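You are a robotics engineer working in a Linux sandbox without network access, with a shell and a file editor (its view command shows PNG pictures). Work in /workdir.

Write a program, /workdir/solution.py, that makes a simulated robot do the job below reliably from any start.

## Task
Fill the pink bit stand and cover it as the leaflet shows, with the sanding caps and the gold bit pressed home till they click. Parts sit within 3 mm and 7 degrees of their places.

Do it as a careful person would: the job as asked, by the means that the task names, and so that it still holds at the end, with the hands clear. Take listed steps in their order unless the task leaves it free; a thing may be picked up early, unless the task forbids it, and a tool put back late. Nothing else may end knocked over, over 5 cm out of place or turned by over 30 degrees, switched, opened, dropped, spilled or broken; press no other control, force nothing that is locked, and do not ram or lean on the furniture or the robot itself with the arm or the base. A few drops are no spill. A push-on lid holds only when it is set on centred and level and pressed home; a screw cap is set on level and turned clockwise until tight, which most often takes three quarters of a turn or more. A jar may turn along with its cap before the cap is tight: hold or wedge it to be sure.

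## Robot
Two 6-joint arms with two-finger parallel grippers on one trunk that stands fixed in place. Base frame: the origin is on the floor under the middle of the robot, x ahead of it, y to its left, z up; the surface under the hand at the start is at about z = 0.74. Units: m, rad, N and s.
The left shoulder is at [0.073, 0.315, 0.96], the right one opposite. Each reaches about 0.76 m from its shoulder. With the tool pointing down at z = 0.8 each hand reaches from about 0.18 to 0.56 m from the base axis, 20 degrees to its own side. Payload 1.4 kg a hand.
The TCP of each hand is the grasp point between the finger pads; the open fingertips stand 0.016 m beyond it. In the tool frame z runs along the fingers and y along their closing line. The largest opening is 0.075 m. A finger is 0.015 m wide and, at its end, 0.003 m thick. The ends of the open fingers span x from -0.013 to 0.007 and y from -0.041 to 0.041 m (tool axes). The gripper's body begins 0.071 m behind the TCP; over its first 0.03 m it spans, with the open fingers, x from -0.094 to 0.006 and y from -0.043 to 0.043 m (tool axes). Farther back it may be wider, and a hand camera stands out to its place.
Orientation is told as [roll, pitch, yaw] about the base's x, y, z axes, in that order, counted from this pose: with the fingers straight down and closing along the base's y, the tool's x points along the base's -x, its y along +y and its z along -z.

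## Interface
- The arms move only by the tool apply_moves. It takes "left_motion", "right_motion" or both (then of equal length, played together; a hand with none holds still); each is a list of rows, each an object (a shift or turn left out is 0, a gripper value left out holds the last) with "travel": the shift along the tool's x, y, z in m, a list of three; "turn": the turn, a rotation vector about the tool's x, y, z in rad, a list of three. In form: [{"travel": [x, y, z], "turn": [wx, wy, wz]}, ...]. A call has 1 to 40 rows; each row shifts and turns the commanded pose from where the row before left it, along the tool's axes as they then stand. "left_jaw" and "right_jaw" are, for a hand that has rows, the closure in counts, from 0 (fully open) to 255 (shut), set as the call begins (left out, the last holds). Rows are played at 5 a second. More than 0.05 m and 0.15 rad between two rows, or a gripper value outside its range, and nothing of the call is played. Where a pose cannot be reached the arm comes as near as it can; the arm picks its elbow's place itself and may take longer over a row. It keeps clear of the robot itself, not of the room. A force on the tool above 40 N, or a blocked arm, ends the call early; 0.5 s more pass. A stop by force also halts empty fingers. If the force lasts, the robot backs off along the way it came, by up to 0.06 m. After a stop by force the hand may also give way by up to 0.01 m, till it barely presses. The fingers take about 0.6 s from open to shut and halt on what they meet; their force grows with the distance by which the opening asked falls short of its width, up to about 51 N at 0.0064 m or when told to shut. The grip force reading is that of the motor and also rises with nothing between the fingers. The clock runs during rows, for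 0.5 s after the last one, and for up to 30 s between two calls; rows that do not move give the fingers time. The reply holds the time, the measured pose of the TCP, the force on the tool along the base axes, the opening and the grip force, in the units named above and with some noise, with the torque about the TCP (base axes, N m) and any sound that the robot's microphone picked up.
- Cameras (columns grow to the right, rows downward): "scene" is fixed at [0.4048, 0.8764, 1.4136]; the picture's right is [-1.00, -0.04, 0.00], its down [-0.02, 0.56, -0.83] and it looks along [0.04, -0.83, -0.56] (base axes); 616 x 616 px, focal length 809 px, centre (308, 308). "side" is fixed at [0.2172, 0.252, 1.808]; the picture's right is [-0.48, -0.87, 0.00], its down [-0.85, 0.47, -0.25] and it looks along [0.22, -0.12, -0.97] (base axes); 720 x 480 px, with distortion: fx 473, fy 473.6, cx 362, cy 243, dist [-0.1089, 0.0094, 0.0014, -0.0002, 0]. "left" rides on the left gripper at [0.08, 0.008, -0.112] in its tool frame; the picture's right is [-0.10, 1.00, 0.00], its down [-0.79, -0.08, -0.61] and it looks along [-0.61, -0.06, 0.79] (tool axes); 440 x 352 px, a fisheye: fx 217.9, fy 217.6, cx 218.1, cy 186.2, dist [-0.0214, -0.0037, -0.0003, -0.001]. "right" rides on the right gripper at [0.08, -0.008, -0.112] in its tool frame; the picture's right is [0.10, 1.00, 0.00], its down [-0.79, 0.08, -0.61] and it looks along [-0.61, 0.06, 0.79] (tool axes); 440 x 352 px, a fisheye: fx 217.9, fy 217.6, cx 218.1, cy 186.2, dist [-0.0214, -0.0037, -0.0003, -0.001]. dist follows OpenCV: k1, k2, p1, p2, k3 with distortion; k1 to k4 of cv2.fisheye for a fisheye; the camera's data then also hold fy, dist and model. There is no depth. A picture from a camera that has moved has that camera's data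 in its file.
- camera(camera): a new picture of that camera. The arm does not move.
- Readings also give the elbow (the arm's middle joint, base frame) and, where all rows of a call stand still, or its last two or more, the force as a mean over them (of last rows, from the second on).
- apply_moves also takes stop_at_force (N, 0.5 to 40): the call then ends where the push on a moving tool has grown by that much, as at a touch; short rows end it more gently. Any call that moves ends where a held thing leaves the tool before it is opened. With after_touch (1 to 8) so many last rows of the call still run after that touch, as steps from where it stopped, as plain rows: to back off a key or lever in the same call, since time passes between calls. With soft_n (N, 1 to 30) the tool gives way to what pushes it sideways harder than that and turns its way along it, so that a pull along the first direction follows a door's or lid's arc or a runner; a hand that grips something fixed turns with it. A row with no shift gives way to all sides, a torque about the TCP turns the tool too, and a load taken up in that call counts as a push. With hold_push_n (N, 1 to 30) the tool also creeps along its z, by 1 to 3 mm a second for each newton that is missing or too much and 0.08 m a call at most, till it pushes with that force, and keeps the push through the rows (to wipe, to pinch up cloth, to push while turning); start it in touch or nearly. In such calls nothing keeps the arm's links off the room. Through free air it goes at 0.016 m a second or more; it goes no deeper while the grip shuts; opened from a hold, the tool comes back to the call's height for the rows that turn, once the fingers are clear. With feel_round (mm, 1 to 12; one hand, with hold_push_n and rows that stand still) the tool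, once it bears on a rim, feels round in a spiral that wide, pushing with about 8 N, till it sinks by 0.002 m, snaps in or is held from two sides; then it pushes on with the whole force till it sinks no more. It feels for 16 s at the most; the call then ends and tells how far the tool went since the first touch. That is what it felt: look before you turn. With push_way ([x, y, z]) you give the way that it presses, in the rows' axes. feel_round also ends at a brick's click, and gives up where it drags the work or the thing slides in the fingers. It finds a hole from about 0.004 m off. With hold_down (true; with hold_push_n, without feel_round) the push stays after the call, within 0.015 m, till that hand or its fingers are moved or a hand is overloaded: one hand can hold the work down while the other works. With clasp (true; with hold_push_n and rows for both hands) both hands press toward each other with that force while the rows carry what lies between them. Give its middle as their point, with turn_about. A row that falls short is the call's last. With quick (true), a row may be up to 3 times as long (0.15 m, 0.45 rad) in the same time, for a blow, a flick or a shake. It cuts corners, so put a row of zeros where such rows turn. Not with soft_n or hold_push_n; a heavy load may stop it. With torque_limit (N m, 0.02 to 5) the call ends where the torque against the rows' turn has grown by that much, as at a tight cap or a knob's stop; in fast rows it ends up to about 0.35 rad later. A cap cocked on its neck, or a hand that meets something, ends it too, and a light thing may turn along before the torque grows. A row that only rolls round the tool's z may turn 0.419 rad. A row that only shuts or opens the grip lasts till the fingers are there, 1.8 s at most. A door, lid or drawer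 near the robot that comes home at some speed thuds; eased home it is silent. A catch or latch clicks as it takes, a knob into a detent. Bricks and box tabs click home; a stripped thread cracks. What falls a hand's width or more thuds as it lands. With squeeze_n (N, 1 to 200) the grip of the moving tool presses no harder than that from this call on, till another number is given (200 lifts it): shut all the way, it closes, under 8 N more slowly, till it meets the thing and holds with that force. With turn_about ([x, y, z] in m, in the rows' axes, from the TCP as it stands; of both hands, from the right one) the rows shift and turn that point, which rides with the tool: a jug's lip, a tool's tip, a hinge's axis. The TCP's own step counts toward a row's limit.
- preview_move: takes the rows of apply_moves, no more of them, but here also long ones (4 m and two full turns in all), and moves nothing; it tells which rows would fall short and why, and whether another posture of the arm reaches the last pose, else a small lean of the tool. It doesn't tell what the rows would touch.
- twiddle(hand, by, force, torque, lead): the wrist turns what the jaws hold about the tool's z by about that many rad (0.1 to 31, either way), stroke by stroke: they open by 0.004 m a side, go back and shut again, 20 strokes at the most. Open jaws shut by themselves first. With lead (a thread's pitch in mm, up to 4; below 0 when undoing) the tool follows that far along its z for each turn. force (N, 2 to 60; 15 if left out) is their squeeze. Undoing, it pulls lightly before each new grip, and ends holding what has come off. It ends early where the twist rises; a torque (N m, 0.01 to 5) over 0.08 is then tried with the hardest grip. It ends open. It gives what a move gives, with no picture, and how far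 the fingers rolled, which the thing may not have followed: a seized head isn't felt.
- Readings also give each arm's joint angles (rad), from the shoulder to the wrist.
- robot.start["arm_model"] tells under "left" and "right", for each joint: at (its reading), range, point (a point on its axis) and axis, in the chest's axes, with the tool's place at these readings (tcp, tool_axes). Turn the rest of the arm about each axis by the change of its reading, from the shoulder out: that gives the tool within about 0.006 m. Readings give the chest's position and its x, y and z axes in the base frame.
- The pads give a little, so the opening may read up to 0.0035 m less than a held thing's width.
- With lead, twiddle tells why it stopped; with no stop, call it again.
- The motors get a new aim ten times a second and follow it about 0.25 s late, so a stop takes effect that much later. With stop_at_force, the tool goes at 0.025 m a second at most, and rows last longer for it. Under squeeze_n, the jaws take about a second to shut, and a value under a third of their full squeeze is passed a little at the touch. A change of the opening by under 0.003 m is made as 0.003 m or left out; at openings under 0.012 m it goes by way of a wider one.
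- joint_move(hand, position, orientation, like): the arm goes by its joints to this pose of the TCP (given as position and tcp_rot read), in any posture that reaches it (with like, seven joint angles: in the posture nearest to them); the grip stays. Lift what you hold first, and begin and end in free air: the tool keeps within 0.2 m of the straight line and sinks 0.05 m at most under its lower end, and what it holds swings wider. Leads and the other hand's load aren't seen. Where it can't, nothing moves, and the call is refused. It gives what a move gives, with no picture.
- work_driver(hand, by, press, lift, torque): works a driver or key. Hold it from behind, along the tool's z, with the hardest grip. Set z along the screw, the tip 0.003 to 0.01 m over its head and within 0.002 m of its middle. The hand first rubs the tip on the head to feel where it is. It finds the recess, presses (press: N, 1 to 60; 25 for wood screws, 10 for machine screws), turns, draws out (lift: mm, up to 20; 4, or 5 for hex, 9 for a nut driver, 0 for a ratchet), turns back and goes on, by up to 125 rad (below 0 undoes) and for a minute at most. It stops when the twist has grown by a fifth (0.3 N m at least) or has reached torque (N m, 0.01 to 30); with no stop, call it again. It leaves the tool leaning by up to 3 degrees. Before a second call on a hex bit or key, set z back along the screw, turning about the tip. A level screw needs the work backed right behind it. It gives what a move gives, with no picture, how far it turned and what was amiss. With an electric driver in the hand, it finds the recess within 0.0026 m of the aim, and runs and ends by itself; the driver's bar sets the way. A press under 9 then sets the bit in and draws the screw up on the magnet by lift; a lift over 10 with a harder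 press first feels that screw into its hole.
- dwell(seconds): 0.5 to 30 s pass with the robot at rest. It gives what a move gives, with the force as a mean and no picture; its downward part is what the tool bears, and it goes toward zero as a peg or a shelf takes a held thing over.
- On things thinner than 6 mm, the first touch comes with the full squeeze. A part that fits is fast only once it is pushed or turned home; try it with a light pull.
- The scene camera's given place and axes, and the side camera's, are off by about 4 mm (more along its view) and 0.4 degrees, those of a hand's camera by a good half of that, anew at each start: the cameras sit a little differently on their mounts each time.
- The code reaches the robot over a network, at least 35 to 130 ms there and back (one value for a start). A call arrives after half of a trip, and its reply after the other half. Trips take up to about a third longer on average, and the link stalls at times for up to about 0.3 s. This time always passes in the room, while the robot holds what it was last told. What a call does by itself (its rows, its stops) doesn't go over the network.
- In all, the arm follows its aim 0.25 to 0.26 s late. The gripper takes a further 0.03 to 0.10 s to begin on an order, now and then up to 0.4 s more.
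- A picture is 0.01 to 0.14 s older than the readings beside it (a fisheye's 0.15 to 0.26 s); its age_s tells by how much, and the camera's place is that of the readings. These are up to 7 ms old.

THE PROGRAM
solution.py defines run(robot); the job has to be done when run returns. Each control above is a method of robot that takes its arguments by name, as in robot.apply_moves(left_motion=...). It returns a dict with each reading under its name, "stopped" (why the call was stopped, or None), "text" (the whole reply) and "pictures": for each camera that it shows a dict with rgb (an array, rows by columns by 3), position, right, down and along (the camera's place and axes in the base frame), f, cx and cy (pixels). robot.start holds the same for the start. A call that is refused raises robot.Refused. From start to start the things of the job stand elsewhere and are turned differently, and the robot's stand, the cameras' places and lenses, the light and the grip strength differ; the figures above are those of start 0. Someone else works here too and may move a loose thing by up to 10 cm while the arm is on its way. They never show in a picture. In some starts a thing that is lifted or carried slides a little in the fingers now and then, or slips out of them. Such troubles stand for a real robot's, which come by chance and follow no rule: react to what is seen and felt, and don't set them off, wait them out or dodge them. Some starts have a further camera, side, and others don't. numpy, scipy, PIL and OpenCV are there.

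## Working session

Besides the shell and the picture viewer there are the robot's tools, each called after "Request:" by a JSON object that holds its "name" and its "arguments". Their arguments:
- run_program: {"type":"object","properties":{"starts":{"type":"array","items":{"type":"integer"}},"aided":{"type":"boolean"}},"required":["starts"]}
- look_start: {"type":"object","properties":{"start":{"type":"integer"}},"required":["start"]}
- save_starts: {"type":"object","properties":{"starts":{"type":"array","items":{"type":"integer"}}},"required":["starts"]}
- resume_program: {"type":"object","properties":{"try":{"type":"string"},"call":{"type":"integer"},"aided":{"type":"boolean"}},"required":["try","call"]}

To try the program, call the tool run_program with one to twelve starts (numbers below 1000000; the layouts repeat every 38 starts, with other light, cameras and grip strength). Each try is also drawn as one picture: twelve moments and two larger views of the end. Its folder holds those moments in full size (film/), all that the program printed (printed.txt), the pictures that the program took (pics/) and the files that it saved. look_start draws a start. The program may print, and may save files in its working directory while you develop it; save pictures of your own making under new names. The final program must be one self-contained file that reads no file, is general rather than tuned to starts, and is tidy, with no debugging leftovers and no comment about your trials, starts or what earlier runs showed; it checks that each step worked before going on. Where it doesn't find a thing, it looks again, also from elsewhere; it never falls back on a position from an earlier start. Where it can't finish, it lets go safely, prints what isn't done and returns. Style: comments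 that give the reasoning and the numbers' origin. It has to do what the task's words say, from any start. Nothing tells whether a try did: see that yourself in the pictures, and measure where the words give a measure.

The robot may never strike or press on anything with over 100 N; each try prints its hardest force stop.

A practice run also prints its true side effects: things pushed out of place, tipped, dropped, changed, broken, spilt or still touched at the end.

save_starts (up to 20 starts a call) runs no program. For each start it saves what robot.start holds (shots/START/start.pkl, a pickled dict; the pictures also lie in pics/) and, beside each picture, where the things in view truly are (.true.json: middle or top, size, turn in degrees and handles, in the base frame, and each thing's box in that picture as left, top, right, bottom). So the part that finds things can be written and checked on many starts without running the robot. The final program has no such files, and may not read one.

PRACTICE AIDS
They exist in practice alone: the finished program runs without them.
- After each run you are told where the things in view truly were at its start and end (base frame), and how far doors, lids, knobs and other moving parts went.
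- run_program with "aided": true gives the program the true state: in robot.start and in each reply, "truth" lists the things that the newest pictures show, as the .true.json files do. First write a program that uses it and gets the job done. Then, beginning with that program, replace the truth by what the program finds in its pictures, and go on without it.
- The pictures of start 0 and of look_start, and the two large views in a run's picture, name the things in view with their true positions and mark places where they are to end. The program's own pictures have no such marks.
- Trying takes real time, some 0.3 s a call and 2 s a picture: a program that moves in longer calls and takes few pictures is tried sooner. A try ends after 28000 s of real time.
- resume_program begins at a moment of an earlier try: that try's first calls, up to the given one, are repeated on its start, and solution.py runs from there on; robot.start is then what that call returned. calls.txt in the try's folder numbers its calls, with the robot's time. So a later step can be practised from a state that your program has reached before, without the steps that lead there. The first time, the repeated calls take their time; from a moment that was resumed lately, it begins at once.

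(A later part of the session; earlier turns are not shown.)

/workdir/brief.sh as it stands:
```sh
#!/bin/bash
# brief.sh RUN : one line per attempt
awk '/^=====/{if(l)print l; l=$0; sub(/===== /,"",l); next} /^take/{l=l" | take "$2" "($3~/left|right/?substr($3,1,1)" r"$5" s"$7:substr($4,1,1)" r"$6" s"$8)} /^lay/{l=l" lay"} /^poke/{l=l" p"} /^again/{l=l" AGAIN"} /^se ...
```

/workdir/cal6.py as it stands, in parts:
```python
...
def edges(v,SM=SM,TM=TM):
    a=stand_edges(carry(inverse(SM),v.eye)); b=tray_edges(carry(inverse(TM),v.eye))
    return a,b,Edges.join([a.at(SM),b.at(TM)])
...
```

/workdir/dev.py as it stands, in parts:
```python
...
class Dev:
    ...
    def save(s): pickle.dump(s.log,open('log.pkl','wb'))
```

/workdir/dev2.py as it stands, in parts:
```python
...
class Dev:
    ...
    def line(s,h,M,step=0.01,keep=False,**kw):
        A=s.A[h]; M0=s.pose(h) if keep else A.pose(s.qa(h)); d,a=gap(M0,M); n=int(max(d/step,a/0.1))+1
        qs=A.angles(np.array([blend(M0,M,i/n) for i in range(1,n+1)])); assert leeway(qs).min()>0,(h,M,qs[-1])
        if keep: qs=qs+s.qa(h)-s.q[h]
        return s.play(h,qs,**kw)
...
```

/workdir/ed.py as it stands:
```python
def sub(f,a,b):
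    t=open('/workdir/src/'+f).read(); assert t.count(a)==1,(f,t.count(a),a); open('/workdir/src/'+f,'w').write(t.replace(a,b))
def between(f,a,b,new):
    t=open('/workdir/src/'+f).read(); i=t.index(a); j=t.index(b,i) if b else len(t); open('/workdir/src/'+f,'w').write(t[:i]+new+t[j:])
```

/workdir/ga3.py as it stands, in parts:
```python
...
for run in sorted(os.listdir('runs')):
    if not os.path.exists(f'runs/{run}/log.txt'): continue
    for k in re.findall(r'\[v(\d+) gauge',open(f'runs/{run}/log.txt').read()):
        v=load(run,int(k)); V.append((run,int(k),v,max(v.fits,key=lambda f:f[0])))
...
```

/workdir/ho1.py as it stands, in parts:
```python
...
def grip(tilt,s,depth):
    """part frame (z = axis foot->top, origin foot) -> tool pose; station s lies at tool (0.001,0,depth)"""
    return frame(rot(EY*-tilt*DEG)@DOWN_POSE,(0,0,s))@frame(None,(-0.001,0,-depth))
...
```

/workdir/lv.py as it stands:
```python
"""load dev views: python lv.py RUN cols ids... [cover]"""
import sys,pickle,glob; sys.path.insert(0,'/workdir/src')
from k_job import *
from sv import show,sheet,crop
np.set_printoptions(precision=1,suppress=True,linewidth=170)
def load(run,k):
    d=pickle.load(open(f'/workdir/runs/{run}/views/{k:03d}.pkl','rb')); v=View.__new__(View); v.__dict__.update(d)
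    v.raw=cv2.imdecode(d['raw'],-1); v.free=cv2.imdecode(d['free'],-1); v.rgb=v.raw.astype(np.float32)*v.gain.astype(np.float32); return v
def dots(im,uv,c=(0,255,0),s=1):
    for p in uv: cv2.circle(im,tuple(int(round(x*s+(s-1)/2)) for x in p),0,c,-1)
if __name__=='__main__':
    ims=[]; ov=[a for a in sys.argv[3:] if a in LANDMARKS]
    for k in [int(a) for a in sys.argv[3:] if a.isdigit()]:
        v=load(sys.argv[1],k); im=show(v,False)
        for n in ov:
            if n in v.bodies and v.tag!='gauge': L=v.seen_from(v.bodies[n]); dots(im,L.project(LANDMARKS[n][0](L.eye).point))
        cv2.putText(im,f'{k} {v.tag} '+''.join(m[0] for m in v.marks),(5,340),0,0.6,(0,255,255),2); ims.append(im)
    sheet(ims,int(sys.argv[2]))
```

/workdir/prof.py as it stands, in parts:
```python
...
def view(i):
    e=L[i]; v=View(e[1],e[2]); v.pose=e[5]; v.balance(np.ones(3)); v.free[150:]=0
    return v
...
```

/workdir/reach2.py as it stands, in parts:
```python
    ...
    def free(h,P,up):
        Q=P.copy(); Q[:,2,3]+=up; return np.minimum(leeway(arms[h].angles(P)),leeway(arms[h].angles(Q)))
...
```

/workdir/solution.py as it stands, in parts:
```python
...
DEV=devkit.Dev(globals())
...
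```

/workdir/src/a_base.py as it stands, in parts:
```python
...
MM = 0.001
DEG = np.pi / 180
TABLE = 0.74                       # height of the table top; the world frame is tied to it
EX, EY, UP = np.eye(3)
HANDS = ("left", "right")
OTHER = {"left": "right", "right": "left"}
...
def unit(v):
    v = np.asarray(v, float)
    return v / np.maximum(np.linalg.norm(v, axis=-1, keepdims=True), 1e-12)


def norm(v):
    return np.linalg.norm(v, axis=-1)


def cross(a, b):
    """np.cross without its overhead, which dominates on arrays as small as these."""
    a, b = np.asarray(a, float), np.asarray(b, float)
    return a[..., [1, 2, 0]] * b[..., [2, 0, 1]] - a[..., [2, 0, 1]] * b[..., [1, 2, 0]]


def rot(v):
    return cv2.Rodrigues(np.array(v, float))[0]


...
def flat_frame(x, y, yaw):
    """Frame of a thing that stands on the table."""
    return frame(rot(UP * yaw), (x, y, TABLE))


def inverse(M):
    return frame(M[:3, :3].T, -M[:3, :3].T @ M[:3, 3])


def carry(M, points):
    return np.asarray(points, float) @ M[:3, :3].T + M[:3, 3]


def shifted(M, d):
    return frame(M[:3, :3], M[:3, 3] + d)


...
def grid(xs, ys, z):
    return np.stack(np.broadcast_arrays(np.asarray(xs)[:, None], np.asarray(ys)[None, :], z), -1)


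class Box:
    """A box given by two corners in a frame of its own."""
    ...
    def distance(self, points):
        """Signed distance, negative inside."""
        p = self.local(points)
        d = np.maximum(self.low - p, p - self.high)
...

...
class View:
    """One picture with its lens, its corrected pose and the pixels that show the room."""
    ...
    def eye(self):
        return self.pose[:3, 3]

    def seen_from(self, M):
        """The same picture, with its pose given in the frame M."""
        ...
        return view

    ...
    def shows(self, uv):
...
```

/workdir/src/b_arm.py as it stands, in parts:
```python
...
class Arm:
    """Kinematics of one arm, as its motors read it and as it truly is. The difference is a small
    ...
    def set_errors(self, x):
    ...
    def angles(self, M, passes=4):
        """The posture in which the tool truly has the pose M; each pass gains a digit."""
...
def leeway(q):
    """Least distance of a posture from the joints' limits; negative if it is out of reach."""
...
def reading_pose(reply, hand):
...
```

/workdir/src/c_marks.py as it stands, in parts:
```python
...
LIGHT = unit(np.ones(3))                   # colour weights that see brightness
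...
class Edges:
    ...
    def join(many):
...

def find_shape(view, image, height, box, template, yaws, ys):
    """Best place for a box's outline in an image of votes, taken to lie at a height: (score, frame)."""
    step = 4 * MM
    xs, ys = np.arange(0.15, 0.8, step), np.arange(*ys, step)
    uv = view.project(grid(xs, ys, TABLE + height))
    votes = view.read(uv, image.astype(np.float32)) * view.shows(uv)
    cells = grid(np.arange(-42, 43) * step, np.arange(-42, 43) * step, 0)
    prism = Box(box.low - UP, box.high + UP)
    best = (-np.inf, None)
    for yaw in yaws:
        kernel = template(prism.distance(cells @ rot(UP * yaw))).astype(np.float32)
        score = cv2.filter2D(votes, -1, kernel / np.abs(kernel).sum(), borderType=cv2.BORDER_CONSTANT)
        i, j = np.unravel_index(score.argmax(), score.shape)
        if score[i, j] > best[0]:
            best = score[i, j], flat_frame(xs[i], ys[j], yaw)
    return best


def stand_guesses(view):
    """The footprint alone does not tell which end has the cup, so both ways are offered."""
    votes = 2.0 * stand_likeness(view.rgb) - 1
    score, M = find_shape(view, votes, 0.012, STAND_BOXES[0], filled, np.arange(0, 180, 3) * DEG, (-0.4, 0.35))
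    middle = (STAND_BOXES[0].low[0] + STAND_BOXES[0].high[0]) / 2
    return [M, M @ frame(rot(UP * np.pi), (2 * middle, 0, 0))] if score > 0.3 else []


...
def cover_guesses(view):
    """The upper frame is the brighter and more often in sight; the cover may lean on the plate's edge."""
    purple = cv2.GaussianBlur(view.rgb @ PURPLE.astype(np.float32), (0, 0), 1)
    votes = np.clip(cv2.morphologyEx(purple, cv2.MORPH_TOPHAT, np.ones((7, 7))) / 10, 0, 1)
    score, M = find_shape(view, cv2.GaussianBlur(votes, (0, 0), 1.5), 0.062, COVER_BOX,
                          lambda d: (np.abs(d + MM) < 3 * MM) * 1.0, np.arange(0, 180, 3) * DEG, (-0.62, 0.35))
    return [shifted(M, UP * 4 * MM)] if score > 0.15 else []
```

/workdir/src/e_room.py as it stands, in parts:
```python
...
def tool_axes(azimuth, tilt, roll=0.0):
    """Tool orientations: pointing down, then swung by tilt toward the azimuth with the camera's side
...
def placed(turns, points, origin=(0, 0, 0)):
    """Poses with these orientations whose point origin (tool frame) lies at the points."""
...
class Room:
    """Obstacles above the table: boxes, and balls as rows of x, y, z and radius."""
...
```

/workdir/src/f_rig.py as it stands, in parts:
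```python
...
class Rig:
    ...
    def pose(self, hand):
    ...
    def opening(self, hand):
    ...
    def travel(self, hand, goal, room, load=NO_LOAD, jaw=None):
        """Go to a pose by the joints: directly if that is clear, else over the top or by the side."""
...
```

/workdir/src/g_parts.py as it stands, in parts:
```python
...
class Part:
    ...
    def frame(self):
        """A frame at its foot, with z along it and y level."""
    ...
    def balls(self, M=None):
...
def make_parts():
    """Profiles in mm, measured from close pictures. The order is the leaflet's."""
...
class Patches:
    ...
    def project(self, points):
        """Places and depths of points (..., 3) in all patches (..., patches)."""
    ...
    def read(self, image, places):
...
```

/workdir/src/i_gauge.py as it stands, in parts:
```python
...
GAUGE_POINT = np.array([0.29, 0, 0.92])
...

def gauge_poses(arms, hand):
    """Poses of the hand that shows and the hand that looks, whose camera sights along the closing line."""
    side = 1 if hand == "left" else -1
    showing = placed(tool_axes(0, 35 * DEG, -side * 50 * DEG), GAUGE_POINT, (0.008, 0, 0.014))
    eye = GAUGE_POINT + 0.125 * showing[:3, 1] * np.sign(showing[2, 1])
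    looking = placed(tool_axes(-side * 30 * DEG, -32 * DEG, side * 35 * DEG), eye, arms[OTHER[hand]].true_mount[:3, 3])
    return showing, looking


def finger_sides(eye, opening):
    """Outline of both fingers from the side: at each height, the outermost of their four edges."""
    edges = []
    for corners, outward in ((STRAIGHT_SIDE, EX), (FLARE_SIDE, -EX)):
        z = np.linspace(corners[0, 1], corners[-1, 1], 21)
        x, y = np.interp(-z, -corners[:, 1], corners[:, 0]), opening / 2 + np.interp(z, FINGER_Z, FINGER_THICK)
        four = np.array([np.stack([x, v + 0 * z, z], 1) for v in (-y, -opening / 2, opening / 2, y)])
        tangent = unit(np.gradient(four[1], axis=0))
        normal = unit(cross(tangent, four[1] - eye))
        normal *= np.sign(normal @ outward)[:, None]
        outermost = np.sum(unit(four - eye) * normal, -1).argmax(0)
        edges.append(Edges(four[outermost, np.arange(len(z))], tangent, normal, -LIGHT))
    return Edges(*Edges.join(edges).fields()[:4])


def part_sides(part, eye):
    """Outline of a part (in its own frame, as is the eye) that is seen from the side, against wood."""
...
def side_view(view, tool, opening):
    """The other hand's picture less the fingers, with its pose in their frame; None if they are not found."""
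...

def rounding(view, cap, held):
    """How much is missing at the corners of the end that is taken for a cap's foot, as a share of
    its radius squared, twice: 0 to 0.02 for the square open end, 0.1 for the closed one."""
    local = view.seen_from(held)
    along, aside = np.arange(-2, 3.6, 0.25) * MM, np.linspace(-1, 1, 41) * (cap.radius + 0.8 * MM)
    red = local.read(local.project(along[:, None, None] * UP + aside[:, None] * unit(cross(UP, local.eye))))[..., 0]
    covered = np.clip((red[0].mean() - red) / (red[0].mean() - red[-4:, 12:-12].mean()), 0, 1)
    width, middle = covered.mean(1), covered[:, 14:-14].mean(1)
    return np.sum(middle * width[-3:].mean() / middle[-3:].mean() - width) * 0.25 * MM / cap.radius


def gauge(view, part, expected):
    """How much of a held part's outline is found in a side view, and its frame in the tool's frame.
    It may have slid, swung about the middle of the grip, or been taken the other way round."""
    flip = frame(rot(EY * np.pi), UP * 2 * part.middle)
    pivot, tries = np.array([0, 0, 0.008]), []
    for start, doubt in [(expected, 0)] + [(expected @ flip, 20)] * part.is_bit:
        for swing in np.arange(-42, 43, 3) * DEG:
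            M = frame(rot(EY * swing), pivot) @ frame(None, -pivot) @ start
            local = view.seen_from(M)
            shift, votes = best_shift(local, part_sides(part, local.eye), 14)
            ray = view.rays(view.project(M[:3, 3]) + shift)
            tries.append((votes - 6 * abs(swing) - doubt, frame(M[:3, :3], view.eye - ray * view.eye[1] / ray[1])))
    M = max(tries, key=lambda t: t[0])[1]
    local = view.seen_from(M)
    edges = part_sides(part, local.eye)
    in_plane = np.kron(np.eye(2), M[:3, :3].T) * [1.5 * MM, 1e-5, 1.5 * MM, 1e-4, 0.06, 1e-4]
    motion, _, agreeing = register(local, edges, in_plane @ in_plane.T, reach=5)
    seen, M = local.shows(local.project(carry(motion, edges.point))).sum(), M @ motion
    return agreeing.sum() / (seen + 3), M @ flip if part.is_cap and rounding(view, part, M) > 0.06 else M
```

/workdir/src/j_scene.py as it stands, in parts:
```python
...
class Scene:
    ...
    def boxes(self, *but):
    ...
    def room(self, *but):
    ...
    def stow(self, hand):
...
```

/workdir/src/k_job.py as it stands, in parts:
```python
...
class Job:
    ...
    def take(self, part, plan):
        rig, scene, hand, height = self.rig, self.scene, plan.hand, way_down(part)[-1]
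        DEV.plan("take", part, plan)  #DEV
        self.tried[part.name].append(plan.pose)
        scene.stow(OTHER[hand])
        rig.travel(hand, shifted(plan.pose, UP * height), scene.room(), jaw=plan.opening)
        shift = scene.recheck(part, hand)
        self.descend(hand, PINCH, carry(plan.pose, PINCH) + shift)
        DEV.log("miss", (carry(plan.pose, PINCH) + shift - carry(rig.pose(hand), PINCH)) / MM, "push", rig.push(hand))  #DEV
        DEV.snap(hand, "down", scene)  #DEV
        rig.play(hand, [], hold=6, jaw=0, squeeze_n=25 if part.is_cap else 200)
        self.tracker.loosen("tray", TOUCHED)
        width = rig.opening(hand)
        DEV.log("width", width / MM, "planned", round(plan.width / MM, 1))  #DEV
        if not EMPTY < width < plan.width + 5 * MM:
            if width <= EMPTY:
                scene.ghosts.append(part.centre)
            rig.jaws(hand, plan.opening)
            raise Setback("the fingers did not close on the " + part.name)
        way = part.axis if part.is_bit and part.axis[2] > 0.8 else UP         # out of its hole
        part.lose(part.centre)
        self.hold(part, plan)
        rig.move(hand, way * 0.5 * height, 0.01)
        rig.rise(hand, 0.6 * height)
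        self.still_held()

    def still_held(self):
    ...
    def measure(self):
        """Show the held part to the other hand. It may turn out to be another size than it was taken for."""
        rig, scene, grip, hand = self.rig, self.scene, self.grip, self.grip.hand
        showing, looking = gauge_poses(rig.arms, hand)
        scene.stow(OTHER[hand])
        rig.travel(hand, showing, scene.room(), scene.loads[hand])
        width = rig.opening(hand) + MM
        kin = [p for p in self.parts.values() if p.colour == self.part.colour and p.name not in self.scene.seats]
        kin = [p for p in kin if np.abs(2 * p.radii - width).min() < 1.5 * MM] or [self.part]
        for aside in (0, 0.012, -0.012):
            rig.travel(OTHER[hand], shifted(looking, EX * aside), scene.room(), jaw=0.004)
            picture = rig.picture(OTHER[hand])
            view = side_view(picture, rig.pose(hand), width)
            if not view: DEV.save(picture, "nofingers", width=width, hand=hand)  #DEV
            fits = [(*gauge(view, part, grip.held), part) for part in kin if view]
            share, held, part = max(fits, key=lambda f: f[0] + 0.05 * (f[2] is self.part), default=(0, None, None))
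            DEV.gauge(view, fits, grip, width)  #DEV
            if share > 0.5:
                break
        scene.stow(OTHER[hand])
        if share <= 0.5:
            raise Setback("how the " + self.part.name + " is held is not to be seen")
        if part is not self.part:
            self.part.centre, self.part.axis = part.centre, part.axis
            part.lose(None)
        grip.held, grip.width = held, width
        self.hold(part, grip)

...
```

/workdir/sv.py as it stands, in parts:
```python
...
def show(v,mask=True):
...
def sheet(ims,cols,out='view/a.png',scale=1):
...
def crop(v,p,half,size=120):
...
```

View /workdir/view/a.png

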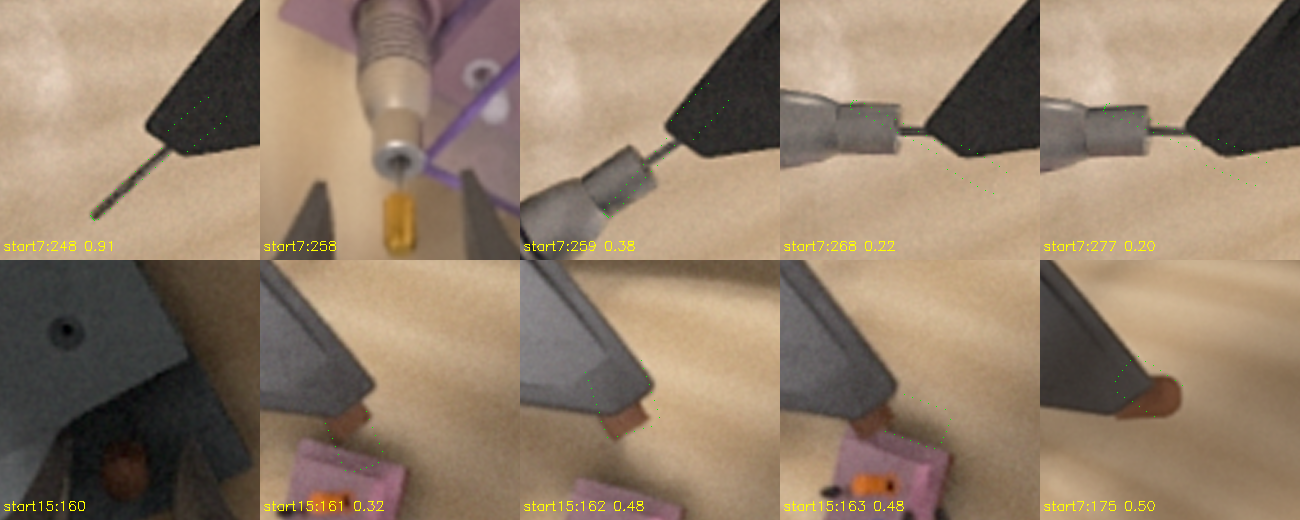

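```bash
cd /workdir; cat > ga5.py <<'E'
from lv import *
PARTS=make_parts(); ims=[]
for k in (161,162,163):
    v=load('032_start15',k); im,f=crop(v,np.array([0.0,0,0.008]),0.04,400)
    dots(im,f(finger_sides(v.eye,v.width).point),(0,0,255)); p=PARTS['small cap']
    dots(im,f(carry(v.expected,part_sides(p,v.seen_from(v.expected).eye).point)),(0,255,0))
    w=copy.copy(v); w.rgb=v.rgb*v.free[...,None]; im2,_=crop(w,np.array([0.0,0,0.008]),0.04,400); ims+=[im,im2]
sheet(ims,4)
A={h:Arm(h) for h in HANDS}; S=pickle.load(open('shots/0/start.pkl','rb'))
for h in HANDS: A[h].mount=inverse(reading_pose(S,h))@View(h,S['pictures'][h]).told; A[h].set_errors(np.zeros(48))
for h in HANDS:
    s,l=gauge_poses(A,h); eye=(l@A[OTHER[h]].true_mount)[:3,3]; d=GAUGE_POINT-eye; print(h,'background',eye+d*(TABLE-eye[2])/d[2])
    for dx in (-0.03,0,0.03):
        print(dx,[(dy,round(float(leeway(A[h].angles(shifted(s,(dx,dy,0))))),2),round(float(leeway(A[OTHER[h]].angles(shifted(l,(dx,dy,0))))),2)) for dy in (-0.15,-0.1,-0.05,0,0.05,0.1,0.15)])
E
OMP_NUM_THREADS=1 python ga5.py
```

```text
left background [0.3 0.2 0.7]
-0.03 [(-0.15, 0.76, 0.48), (-0.1, 0.65, 0.63), (-0.05, 0.49, 0.73), (0, 0.36, 0.75), (0.05, 0.25, 0.77), (0.1, 0.2, 0.81), (0.15, 0.2, 0.78)]
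0 [(-0.15, 0.81, 0.42), (-0.1, 0.71, 0.56), (-0.05, 0.55, 0.69), (0, 0.42, 0.74), (0.05, 0.32, 0.76), (0.1, 0.27, 0.79), (0.15, 0.27, 0.82)]
0.03 [(-0.15, 0.84, 0.35), (-0.1, 0.78, 0.48), (-0.05, 0.63, 0.6), (0, 0.5, 0.7), (0.05, 0.41, 0.76), (0.1, 0.36, 0.78), (0.15, 0.35, 0.68)]
right background [ 0.3 -0.2  0.7]
-0.03 [(-0.15, 0.2, 0.78), (-0.1, 0.2, 0.81), (-0.05, 0.25, 0.78), (0, 0.36, 0.75), (0.05, 0.49, 0.73), (0.1, 0.65, 0.63), (0.15, 0.76, 0.48)]
0 [(-0.15, 0.27, 0.82), (-0.1, 0.27, 0.79), (-0.05, 0.32, 0.76), (0, 0.42, 0.74), (0.05, 0.55, 0.69), (0.1, 0.71, 0.56), (0.15, 0.81, 0.43)]
0.03 [(-0.15, 0.35, 0.69), (-0.1, 0.36, 0.78), (-0.05, 0.41, 0.76), (0, 0.5, 0.7), (0.05, 0.63, 0.6), (0.1, 0.78, 0.49), (0.15, 0.84, 0.36)]
```

View /workdir/view/a.png

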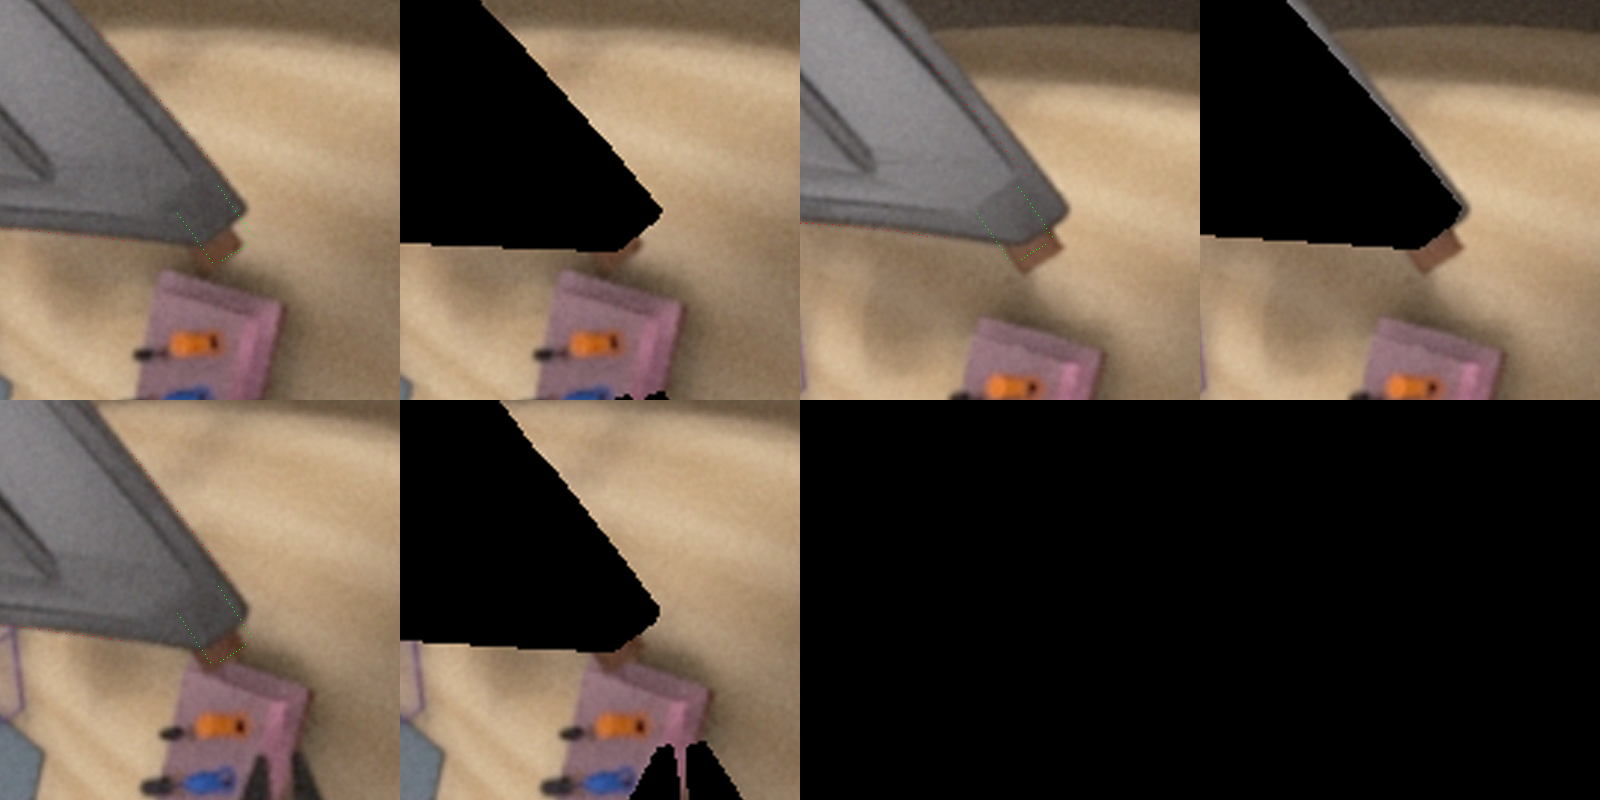

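```bash
cd /workdir; p(){ sed -n "/===== $2/,/^seat/p" runs/$1/log.txt | grep "^take\|^poke\|gauge [a-z].* foot\|goal\|^seat\|again" | cut -c1-120; }; p 032_start1 "medium mandrel 2"; p 032_start1 "large mandrel 2"; p 032_start15 "white 1"; p 032_start15 "yellow 2"; for s in 7 8 9 11; do ./brief.sh 032_start$s | grep "p p p" | cut -c1-110; done
```

```text
take medium mandrel left risk 0.09 slant 58 w 9.4 open 33 z [-0.29, 0.52, -0.8] foot [29.1  0.  32. ] h [1.2]
  gauge small mandrel 0.85 foot shift [-1.7 -0.   1.7] swing -4
  gauge medium mandrel 0.93 foot shift [-1.8 -0.   1.5] swing -4
  gauge large mandrel 0.7 foot shift [-1.6  0.   1.8] swing -4
goal risk 0.0 slant 54
poke [ 0.3 -0.2] [0.6 0.6] [ 0.5 -0.1] depth 2.1 lag 3.4 push 5.1 
poke [-0.4 -0.4] [-0.6 -0.3] [-0.3 -0.5] depth 3.5 lag 4.7 push 7.8 
poke [ 1.3 -0.7] [ 1.  -1.1] [ 1.6 -1.1] depth 1.4 lag 4.1 push 5.4 
poke [1.6 0.3] [1.8 0.3] [1.9 0.1] depth 3.7 lag 4.5 push 11.2 
poke [-0.7  0.8] [0.  0.9] [-0.2  0.5] depth 4.5 lag 3.7 push 6.4 
poke [-0.2 -1.4] [-0.2 -1.4] [-0.1 -1.4] depth 4.0 lag 1.5 push 5.5 
poke [-1.4  0.1] [-1.9 -0.3] [-0.6 -0.4] depth 4.0 lag 4.2 push 5.0 
poke [-1.2  0.8] [-1.2  0.5] [-0.7  0.2] depth 5.4 lag 5.6 push 9.4 
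poke [1.3 1.3] [1.1 1.1] [1.3 1.3] depth 2.8 lag 2.7 push 5.9 
poke [ 2.3 -0.7] [ 2.3 -0.6] [ 2.6 -0.8] depth 3.3 lag 5.0 push 8.3 
poke [-1.4 -1.4] [-1.8 -1. ] [-0.  -0.5] depth 3.6 lag 4.6 push 4.2 
poke [ 1.1 -1.9] [ 0.7 -1.9] [ 1.1 -1.8] depth 3.4 lag 4.9 push 9.0 
again: the medium mandrel did not go in
  gauge small mandrel 0.83 foot shift [1.  0.  0.6] swing 0
  gauge medium mandrel 0.87 foot shift [ 0.9 -0.   0.4] swing 1
  gauge large mandrel 0.7 foot shift [1.  0.  0.7] swing 0
goal risk 0.0 slant 55
poke [ 0.3 -0.2] [ 0.3 -0.3] [ 0.3 -0. ] depth 4.7 lag 3.5 push 7.7 
poke [ 1.3 -0.2] [ 1.1 -1.1] [ 0.8 -0.9] depth 4.5 lag 3.8 push 8.1 
poke [-0.9 -0.2] [-0.3  0. ] [-0.3  0.6] depth 10.3 lag 0.7 push 1.9 
seat medium mandrel 0.89 0.74 2.56 [-1.   1.2 -1.6] 0
take large mandrel left risk 0.07 slant 55 w 12.4 open 36 z [0.09, -0.59, -0.8] foot [29.5  0.  32.7] h [1.7]
  gauge large mandrel 0.78 foot shift [-0.  -0.  -1.1] swing 2
goal risk 0.0 slant 58
poke [0.1 0. ] [0.2 0.3] [ 0.3 -0.2] depth 3.2 lag 2.3 push 9.2 
poke [-0.9  0. ] [-0.9 -0.2] [-0.6 -0.5] depth 4.3 lag 4.0 push 6.3 
poke [1.4 0. ] [1.1 0.5] [0.8 0.2] depth 3.0 lag 2.5 push 6.8 
poke [-0.6  1. ] [-0.5  0.5] [-0.3  1.1] depth 4.1 lag 4.2 push 5.8 
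poke [ 1.1 -1. ] [ 1.1 -0.8] [ 1.  -0.4] depth 3.4 lag 2.1 push 5.8 
poke [-0.1 -1.5] [-0.  -1.1] [-0.1 -1.2] depth 4.6 lag 3.6 push 8.2 
poke [-1.6  0.5] [-0.8  0.9] [-0.7  0.1] depth 5.1 lag 3.1 push 5.7 
poke [1.4 1.3] [1.2 1.4] [1.4 0.9] depth 4.2 lag 4.1 push 9.0 
poke [-2.1  0. ] [-2.2  0.2] [-2.   0.9] depth 3.8 lag 4.5 push 1.1 
poke [ 2.4 -0.2] [ 1.7 -0.3] [ 2.4 -0.4] depth 3.2 lag 5.1 push 8.3 
poke [-1.6 -1.2] [-2.4 -0.9] [-0.5 -0.7] depth 8.1 lag 2.9 push 1.8 
seat large mandrel 0.85 0.71 2.56 [-0.6  1.1 -1.5] 1
take white left risk 0.02 slant 25 w 12.0 open 28 z [0.42, -0.05, -0.91] foot [13.6  0.  37.5] h [27.9]
  gauge white 0.93 foot shift [-0.4  0.  -0.1] swing -1
goal risk 0.01 slant 24
poke [-0.3  0.3] [-0.6  0. ] [ 0.6 -0.3] depth 3.1 lag 5.1 push 7.2 
poke [-0.3  0.8] [-1.2  0.9] [ 0.3 -0. ] depth 3.9 lag 4.4 push 2.6 
poke [0.2 1. ] [0.3 1. ] [0.7 1.3] depth 0.9 lag 4.6 push 5.3 
poke [-1.3 -0.2] [-0.3 -0.4] [ 0.8 -0.4] depth 3.9 lag 4.4 push 7.3 
poke [-1.8  0. ] [-2.3 -0. ] [-3.   0.3] depth 1.3 lag 4.2 push 5.5 
poke [-1.3 -0.5] [-0.6 -0.1] [ 0.9 -0.9] depth 4.2 lag 4.0 push 3.5 
poke [-0.8  1.5] [-0.3  1.4] [0.4 1.2] depth 8.8 lag 2.2 push 1.4 
seat white 0.74 0.62 2.55 [-1.   0.7 -1.6] 1
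take yellow left risk 0.06 slant 53 w 12.0 open 29 z [0.11, -0.59, -0.8] foot [21.9  0.  29.6] h [1.7]
  gauge yellow 0.69 foot shift [-0.7  0.   0.7] swing 1
goal risk 0.0 slant 53
poke [-0.1  0.6] [-0.   0.8] [ 1.7 -1.7] depth 3.9 lag 4.4 push 8.5 
poke [-0.6  0.3] [-0.7  0.2] [ 0.6 -1.2] depth 3.7 lag 4.6 push 12.1 
poke [0.9 0.6] [0.4 0. ] [ 0.7 -0.1] depth 2.3 lag 3.2 push 5.7 
poke [-0.9  1.3] [-0.3  1.6] [0.2 1.4] depth 2.7 lag 2.8 push 5.3 
poke [-1.6  0.6] [-1.4  0.7] [-0.1 -0.2] depth 3.9 lag 4.4 push 7.9 
poke [1.4 1.1] [1.5 1.5] [ 2.5 -0.1] depth 4.0 lag 4.2 push 9.9 
poke [-1.6 -0.2] [-1.2 -0.3] [-0.1  0.4] depth 9.5 lag 1.5 push 0.7 
seat yellow 0.66 0.55 2.56 [-0.2  0.6 -1.6] 3
medium mandrel 2 t 758.1 | take medium l r0.09 s56 p p p p p p seat
green 1 t 236.5 | take green l r0.01 s10 p p p p seat
medium cap 2 t 1102.8 | take medium r r0.07 s54 p p p p p p p p p p p p AGAIN p p p p p p p p p p p p !medium 
green 2 t 287.9 | take green l r0.07 s53 p p p p seat
medium mandrel 1 t 869.1 | take medium l r0.01 s15 p p p p p p p seat
```

```bash
cd /workdir; p(){ sed -n "/===== $2/,/^seat/p" runs/$1/log.txt | grep "^take\|^poke\|gauge [a-z].* foot\|goal\|^seat\|again\|gauge [lr]" | cut -c1-120; }; p 032_start8 "medium cap 2" | awk 'NR<14||NR>16&&NR<24||NR>31'; grep "^seat.*mandrel" runs/032_start8/log.txt;
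```

```text
take medium cap right risk 0.07 slant 54 w 12.6 open 29 z [0.13, -0.58, -0.8] foot [10.3  0.  20. ] h [1.6]
  [v162 gauge l  call 658]
  gauge medium cap 0.79 foot shift [ 1.4 -0.   1.7] swing 1
  gauge large cap 0.45 foot shift [ 1.8 -0.   0.8] swing -1
goal risk 0.0 slant 55
poke [-0.5  0. ] [-0.6 -0.1] [3.1 1.5] depth 1.5 lag 4.0 push 4.3 
poke [0.5 0. ] [0.3 0.2] [2.7 1. ] depth 1.6 lag 3.9 push 4.3 
poke [-1.8  0. ] [-1.4  0.2] [3.1 1.1] depth 2.0 lag 6.8 push 6.2 
poke [-0.2 -1.3] [-0.6 -1.2] [3.4 0.4] depth 2.5 lag 6.2 push 6.1 
poke [-0.5  1.3] [-0.8  1.7] [3.3 2.2] depth 2.2 lag 6.6 push 4.6 
poke [ 1.1 -0.7] [ 1.2 -0.6] [7.2 1.4] depth 2.7 lag 6.1 push 6.7 
poke [-2.5 -0.3] [-1.5 -0.2] [2.2 1.9] depth 2.6 lag 6.2 push 5.1 
poke [-2.8  0. ] [-2.4  0.4] [2.3 1.4] depth 2.7 lag 6.1 push 6.0 
poke [0.2 1. ] [0.9 1.8] [5.2 2.6] depth 2.8 lag 6.0 push 6.1 
again: the medium cap did not go in
  [v168 gauge l  call 754]
  gauge medium cap 0.76 foot shift [0.  0.  0.4] swing -1
  gauge large cap 0.47 foot shift [ 0.6 -0.  -0.6] swing -2
goal risk 0.0 slant 55
poke [-0.5  0. ] [-0.4  0.9] [3.8 1.1] depth 2.5 lag 6.3 push 5.6 
poke [-2.8  0.3] [-2.6  0.1] [1.4 1.7] depth 2.8 lag 5.9 push 5.7 
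poke [-0.5 -1.6] [-0.2 -1.5] [ 3.4 -0.6] depth 2.8 lag 5.9 push 5.4 
poke [-0.2  1.6] [0.2 2.3] [1.2 2.5] depth 2.3 lag 3.2 push 4.3 
take large cap left risk 0.06 slant -62 w 15.6 open 26 z [0.47, -0.1, -0.88] foot [-12.7   0.   20.6] h [8.1]
take large cap left risk 0.05 slant 54 w 15.6 open 32 z [-0.11, 0.58, -0.8] foot [10.6  0.  19.1] h [2.2]
  [v186 gauge r  call 905]
  gauge large cap 0.68 foot shift [-1.   0.  -0.1] swing 0
goal risk 0.0 slant 53
poke [0.6 0.2] [0.7 0.6] [1.1 0.2] depth 12.0 lag 0.0 push 0.7 
seat large cap 0.63 0.63 2.54 [-0.1 -0.1 -0.2] 0
seat small mandrel 0.84 0.68 2.58 [-0.1  0.3 -1.8] 2
seat medium mandrel 0.79 0.66 2.55 [-0.2  0.1 -1.8] 2
seat large mandrel 0.78 0.66 2.56 [-0.6  0.  -1.8] 2
```

```bash
cd /workdir; ./brief.sh 032_start8 | grep "cap" | cut -c1-150; cat > ga6.py <<'E'
from lv import *
import re
PARTS=make_parts(); ims=[]
for run in [r for r in sorted(__import__('os').listdir('runs')) if r.startswith(tuple(sys.argv[1:]))]:
    for k in re.findall(r'\[v(\d+) gauge',open(f'runs/{run}/log.txt').read()):
        v=load(run,int(k)); sh,M,n=max(v.fits,key=lambda f:f[0])
        if 'cap' in n:
            flip=frame(rot(EY*np.pi),UP*2*PARTS[n].middle); Mv=M if M[2,2]<0 else M@flip
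            im,f=crop(v,Mv[:3,3],0.014,200); cv2.putText(im,f'{run[9:]}:{k} {n[0]} {sh:.2f} r{rounding(v,PARTS[n],Mv):.3f}',(3,190),0,0.45,(0,255,255),1); ims.append(im)
sheet(ims,8)
E
OMP_NUM_THREADS=1 python ga6.py 032
```

```text
small cap 1 t 925.7 | take small l r0.11 s-17 lay
small cap 2 t 969.8 | take small l r0.12 s53 p seat CLICK seat
medium cap 1 t 1060.6 | take medium r r0.06 s-92 lay
medium cap 2 t 1102.8 | take medium r r0.07 s54 p p p p p p p p p p p p AGAIN p p p p p p p p p p p p !medium cap did not go in lay
large cap 1 t 1378.1 | take large l r0.06 s-62 lay
large cap 2 t 1426.6 | take large l r0.05 s54 p seat CLICK seat
medium cap 3 t 1520.8 | take medium r r0.07 s55 p seat CLICK seat
```

View /workdir/view/a.png

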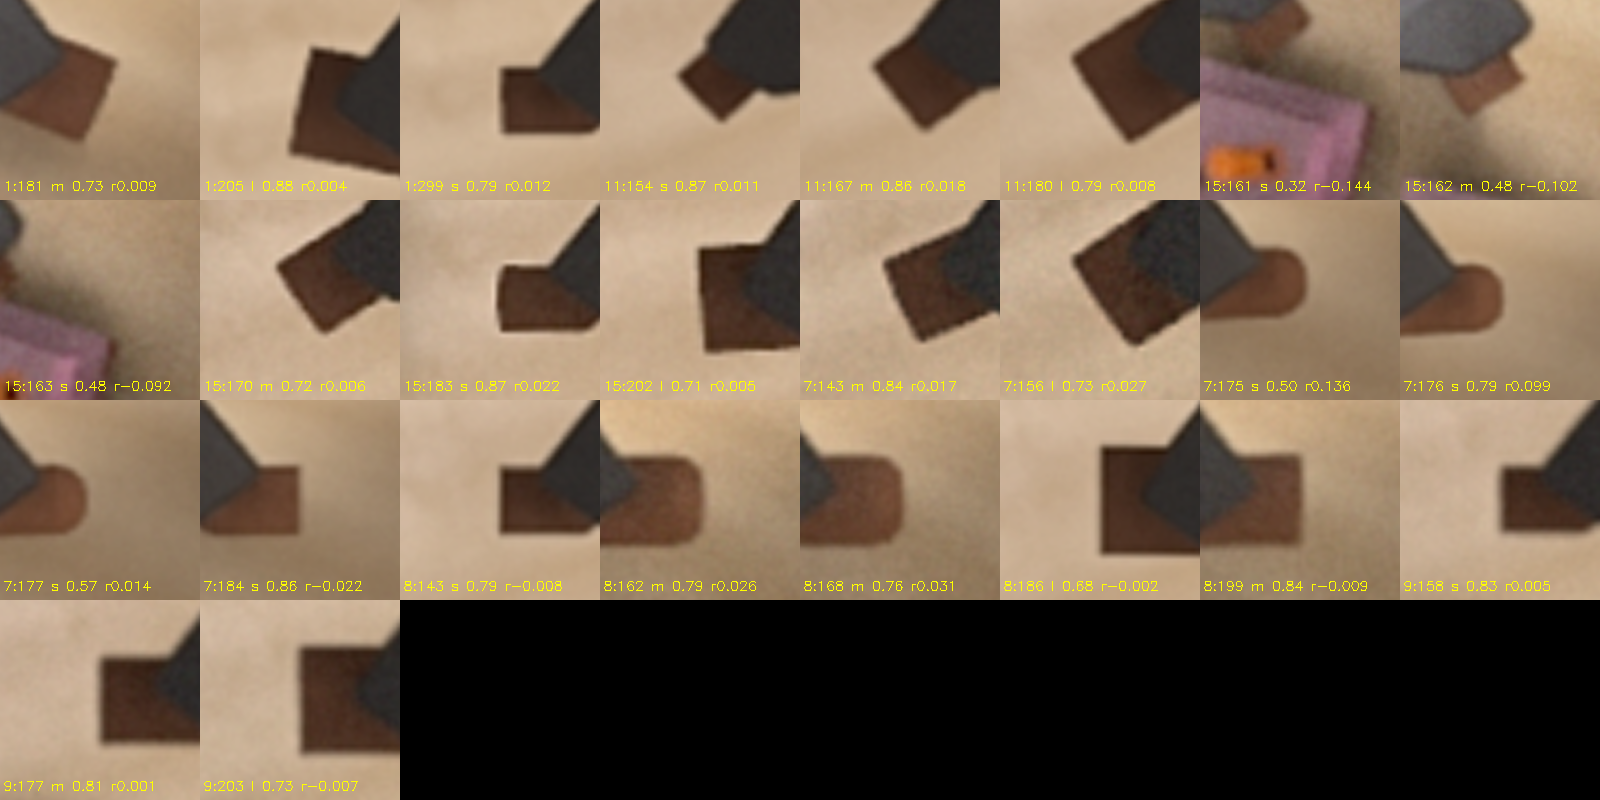

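```bash
cd /workdir; cat > ga7.py <<'E'
from lv import *
import re,os
PARTS=make_parts(); R=[]
def rounding2(view,cap,held):
    local=view.seen_from(held); step=0.1*MM
    along,aside=np.arange(-2*MM,3.5*MM,step),np.arange(-cap.radius-2*MM,cap.radius+2*MM,step)
    green=local.read(local.project(along[:,None,None]*UP+aside[:,None]*unit(cross(UP,local.eye))),how=cv2.INTER_CUBIC)[...,1]
    covered=green<(np.median(green[0])+np.median(green[-10:,30:-30]))/2
    covered=covered[np.argmax(covered.mean(1)>0.25):]
    width=covered.sum(1)*step
    return (np.median(width[20:])-width[2:10].mean())/MM
for run in sorted(os.listdir('runs')):
    if not os.path.exists(f'runs/{run}/log.txt'): continue
    for k in re.findall(r'\[v(\d+) gauge',open(f'runs/{run}/log.txt').read()):
        v=load(run,int(k)); sh,M,n=max(v.fits,key=lambda f:f[0])
        if 'cap' in n and sh>0.5:
            flip=frame(rot(EY*np.pi),UP*2*PARTS[n].middle); Mv=M if M[2,2]<0 else M@flip
            R.append((round(rounding2(v,PARTS[n],Mv),2),round(rounding(v,PARTS[n],Mv),3),run[1:3]+':'+run[9:]+':'+k,n[0]))
print(*[' '.join(map(str,r)) for r in sorted(R)],sep=' | ')
E
OMP_NUM_THREADS=1 python ga7.py
```

```text
-0.08 -0.008 32:8:143 s | 0.04 -0.002 32:8:186 l | 0.11 -0.016 28:8:191 m | 0.14 -0.022 32:7:184 s | 0.14 0.005 32:15:202 l | 0.17 -0.007 32:9:203 l | 0.21 0.001 32:9:177 m | 0.25 0.004 32:1:205 l | 0.26 0.003 28:8:177 s | 0.34 -0.001 28:1:173 s | 0.44 0.005 32:9:158 s | 0.48 0.003 28:8:190 m | 0.48 0.012 32:1:299 s | 0.55 -0.004 28:1:186 m | 0.6 -0.009 32:8:199 m | 0.79 0.006 32:15:170 m | 0.9 0.011 28:1:199 l | 1.05 0.008 32:11:180 l | 1.2 0.022 32:15:183 s | 1.25 0.011 32:11:154 s | 1.39 0.02 28:8:159 l | 1.55 0.017 32:7:143 m | 1.72 0.009 32:1:181 m | 2.71 0.104 28:8:142 s | 2.74 0.008 28:1:158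 m | 2.91 0.018 32:11:167 m | 3.21 0.026 32:8:162 m | 3.29 0.111 28:8:137 s | 3.41 0.099 32:7:176 s | 5.21 0.027 32:7:156 l | nan 0.014 32:7:177 s | 3.54 0.031 32:8:168 m
numpy/_core/fromnumeric.py:3860: RuntimeWarning: Mean of empty slice.
  return _methods._mean(a, axis=axis, dtype=dtype,
numpy/_core/_methods.py:144: RuntimeWarning: invalid value encountered in scalar divide
  ret = ret.dtype.type(ret / rcount)
```

```bash
cd /workdir; python - <<'E'
t=open('ga7.py').read(); i=t.index('def rounding2'); j=t.index('for run in')
t=t[:i]+'''def rounding2(view,cap,held):
    local=view.seen_from(held)
    cells=grid(np.arange(-2.5*MM,4*MM,0.1*MM),np.linspace(-1,1,161)*(cap.radius+2*MM),0)
    green=local.read(local.project(cells[...,:1]*UP+cells[...,1:2]*unit(cross(UP,local.eye))),how=cv2.INTER_CUBIC)[...,1]
    filled=cells[green<(np.median(green[0])+np.median(green[-15:,40:-40]))/2][:,:2]@np.array([1,1j])
    ways=np.exp(1j*DEG*(np.arange(-12,13)[:,None]+np.arange(90,271,45)))
    reach=(filled[:,None,None]/ways).real.max(0)
    return np.min(reach@np.array([0.5,-0.71,1,-0.71,0.5]))/1.42/MM
'''+t[j:]
open('ga7.py','w').write(t)
E
OMP_NUM_THREADS=1 python ga7.py
```

```text
0.22 -0.008 32:8:143 s | 0.23 -0.002 32:8:186 l | 0.34 -0.022 32:7:184 s | 0.34 -0.016 28:8:191 m | 0.35 -0.007 32:9:203 l | 0.41 0.001 32:9:177 m | 0.42 0.004 32:1:205 l | 0.44 0.003 28:8:177 s | 0.46 0.005 32:15:202 l | 0.47 0.012 32:1:299 s | 0.48 0.003 28:8:190 m | 0.5 -0.001 28:1:173 s | 0.5 0.005 32:9:158 s | 0.52 -0.004 28:1:186 m | 0.52 0.011 32:11:154 s | 0.57 -0.009 32:8:199 m | 0.59 0.006 32:15:170 m | 0.64 0.011 28:1:199 l | 0.65 0.018 32:11:167 m | 0.68 0.008 28:1:158 m | 0.68 0.008 32:11:180 l | 0.69 0.017 32:7:143 m | 0.69 0.02 28:8:159 l | 0.7 0.022 32:15:183 s | 0.74 0.009 32:1:181 m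 | 0.83 0.027 32:7:156 l | 1.26 0.014 32:7:177 s | 1.62 0.104 28:8:142 s | 1.64 0.111 28:8:137 s | 1.66 0.026 32:8:162 m | 1.69 0.099 32:7:176 s | 1.75 0.031 32:8:168 m
```

```bash
cd /workdir; python - <<'E'
from ed import *
# --- gauge
between('i_gauge.py','def rounding(','def gauge(view','''def rounding(view, cap, held):
    """By how much the corners of the end that is taken for a cap's foot are cut off: some 0.5 mm of
    blur at the square open end, 1.6 mm at the closed one."""
    local = view.seen_from(held)
    cells = grid(np.arange(-2.5 * MM, 4 * MM, 0.1 * MM), np.linspace(-1, 1, 161) * (cap.radius + 2 * MM), 0)
    uv = local.project(cells[..., :1] * UP + cells[..., 1:2] * unit(cross(UP, local.eye)))
    green = local.read(uv, how=cv2.INTER_CUBIC)[..., 1]
    inside = cells[green <= (np.median(green[0]) + np.median(green[-15:, 40:-40])) / 2] @ np.array([1, 1j, 0])
    # How far it reaches to one side, a corner, the end, a corner and the other side, for some slants.
    reach = (inside[:, None, None] / np.exp(1j * DEG * (np.arange(-12, 13)[:, None] + np.arange(90, 271, 45)))).real
    return np.min(reach.max(0) @ np.array([0.354, -0.5, 0.707, -0.5, 0.354]))


''')
sub('i_gauge.py','rounding(view, part, M) > 0.06','rounding(view, part, M) > 1.1 * MM')
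sub('i_gauge.py','tangent, normal, -LIGHT))','tangent, normal, unit([-1, 0, 0.6])))')
sub('i_gauge.py','''    """Outline of both fingers from the side: at each height, the outermost of their four edges."""''',
'''    """Outline of both fingers from the side: at each height, the outermost of their four edges. The
    weights see the wood behind them, but hardly the grey ribs on them."""''')
between('i_gauge.py','def gauge_poses(','def finger_sides','''def gauge_poses(arms, hand, room):
    """Poses of the hand that shows and the hand that looks, whose camera sights along the closing line.
    Of some places those come first at which it has bare wood behind the part."""
    side = 1 if hand == "left" else -1
    showing = placed(tool_axes(0, 35 * DEG, -side * 50 * DEG), GAUGE_POINT, (0.008, 0, 0.014))
    back = showing[:3, 1] * np.sign(showing[2, 1])
    looking = placed(tool_axes(-side * 30 * DEG, -32 * DEG, side * 35 * DEG), GAUGE_POINT + 0.125 * back,
                     arms[OTHER[hand]].true_mount[:3, 3])
    shifts = grid([0, -0.012], np.arange(-0.12, 0.13, 0.04), 0).reshape(-1, 3)
    sight = GAUGE_POINT + shifts[:, None] - np.arange(0.1, 0.3, 0.02)[:, None] * back
    worth = np.minimum(room.distance(sight).min(1), 0.07) - 0.1 * norm(shifts)
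    return [(shifted(showing, shift), shifted(looking, shift)) for shift in shifts[np.argsort(-worth)[:3]]]


''')
between('k_job.py','        showing, looking = gauge_poses','        width = rig.opening(hand) + MM','''        scene.stow(OTHER[hand])
''')
between('k_job.py','        for aside in (0, 0.012, -0.012):','        if share <= 0.5:','''        for showing, looking in gauge_poses(rig.arms, hand, Room(scene.boxes(), [scene.balls()])):
            rig.travel(hand, showing, scene.room(), scene.loads[hand])
            rig.travel(OTHER[hand], looking, scene.room(), jaw=0.004)
            picture = rig.picture(OTHER[hand])
            scene.stow(OTHER[hand])
            self.still_held()
            view = side_view(picture, rig.pose(hand), width)
            if not view: DEV.save(picture, "nofingers", width=width, hand=hand)  #DEV
            fits = [(*gauge(view, part, grip.held), part) for part in kin if view]
            share, held, part = max(fits, key=lambda f: f[0] + 0.05 * (f[2] is self.part), default=(0, None, None))
            DEV.gauge(view, fits, grip, width)  #DEV
            if share > 0.5:
                break
''')
# --- leaflet
between('c_marks.py','def find_shape(','def stand_guesses','''def find_shape(pictures, height, box, template, yaws, ys):
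    """Best place for a box's outline in some (view, image of votes), taken to lie at a height:
    (score, frame)."""
    step = 4 * MM
    xs, ys = np.arange(0.15, 0.85, step), np.arange(*ys, step)
    votes, shown = np.zeros((2, len(xs), len(ys)), np.float32)
    for view, image in pictures:
        uv = view.project(grid(xs, ys, TABLE + height))
        votes += view.read(uv, image.astype(np.float32)) * view.shows(uv)
        shown += view.shows(uv)
    votes /= np.maximum(shown, 1)
    cells = grid(np.arange(-60, 61) * step, np.arange(-60, 61) * step, 0)
    prism = Box(box.low - UP, box.high + UP)
    best = (-np.inf, None)
    for yaw in yaws:
        kernel = template(prism.distance(cells @ rot(UP * yaw))).astype(np.float32)
        score = cv2.filter2D(votes, -1, kernel / np.abs(kernel).sum(), borderType=cv2.BORDER_CONSTANT)
        i, j = np.unravel_index(score.argmax(), score.shape)
        if score[i, j] > best[0]:
            best = score[i, j], flat_frame(xs[i], ys[j], yaw)
    return best


''')
t=open('src/c_marks.py').read()
t=t.replace('find_shape(view, votes,','find_shape([(view, votes)],').replace('find_shape(view, cv2.GaussianBlur(votes, (0, 0), 1.5),','find_shape([(view, cv2.GaussianBlur(votes, (0, 0), 1.5))],')
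t+='''

def find_leaflet(views):
    """The leaflet leans on a rest at the far side, with its lower edge on the table. It is found as
    the band of paper that begins there: a box that encloses it, or None."""
    pictures = [(view, np.clip((view.rgb[..., 2] / (view.rgb[..., 0] + 1) - 0.75) / 0.08, -1, 1) * (view.rgb[..., 1] > 90))
                for view in views]
    score, M = find_shape(pictures, 0, Box((0, -0.21, 0), (0.6, 0.21, 0)), lambda d: -np.sign(d) * (np.abs(d) < 0.016),
                          np.arange(-16, 17, 2) * DEG, (-0.55, 0.35))
    return score, M
'''
open('src/c_marks.py','w').write(t)
E
cat > lf1.py <<'E'
from lv import *
import os
ims=[]
for run in [r for r in sorted(os.listdir('runs')) if r[:3] in ('022','032','026') or r in('027_start5',)]:
    V=[load(run,k) for k in range(1,11) if os.path.exists(f'runs/{run}/views/{k:03d}.pkl')]
    if len(V)<10: continue
    sc,M=find_leaflet(V); print(run,round(sc,2),(M[:2,3]*1000).round(),round(np.degrees(np.arctan2(M[1,0],M[0,0]))))
    F=M@frame(rot(EY*32*DEG)); pts=carry(F,[(0,y,0) for y in np.arange(-0.21,0.21,0.005)]+[(0,y,z) for y in (-0.21,0.21) for z in np.arange(0,0.3,0.005)])
    v=max(V,key=lambda v:v.shows(v.project(pts)).sum()); im=show(v,False); dots(im,v.project(pts)); ims.append(im)
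sheet(ims,4)
E
OMP_NUM_THREADS=1 python lf1.py
```

```text
022_start13 0.41 [662. -14.] 6
022_start14 0.38 [710.  30.] 4
022_start2 0.39 [662. -22.] -6
026_start14 0.32 [710.  22.] 6
026_start2 0.39 [662. -34.] -6
026_start51 0.42 [670. -10.] 6
027_start5 0.41 [654. -46.] 0
032_start1 0.44 [ 702. -182.] -6
032_start11 0.46 [ 658. -138.] 8
032_start15 0.42 [ 654. -210.] 4
032_start7 0.37 [718.  10.] -6
032_start8 0.39 [ 630. -162.] -4
032_start9 0.44 [642.  14.] 2
```

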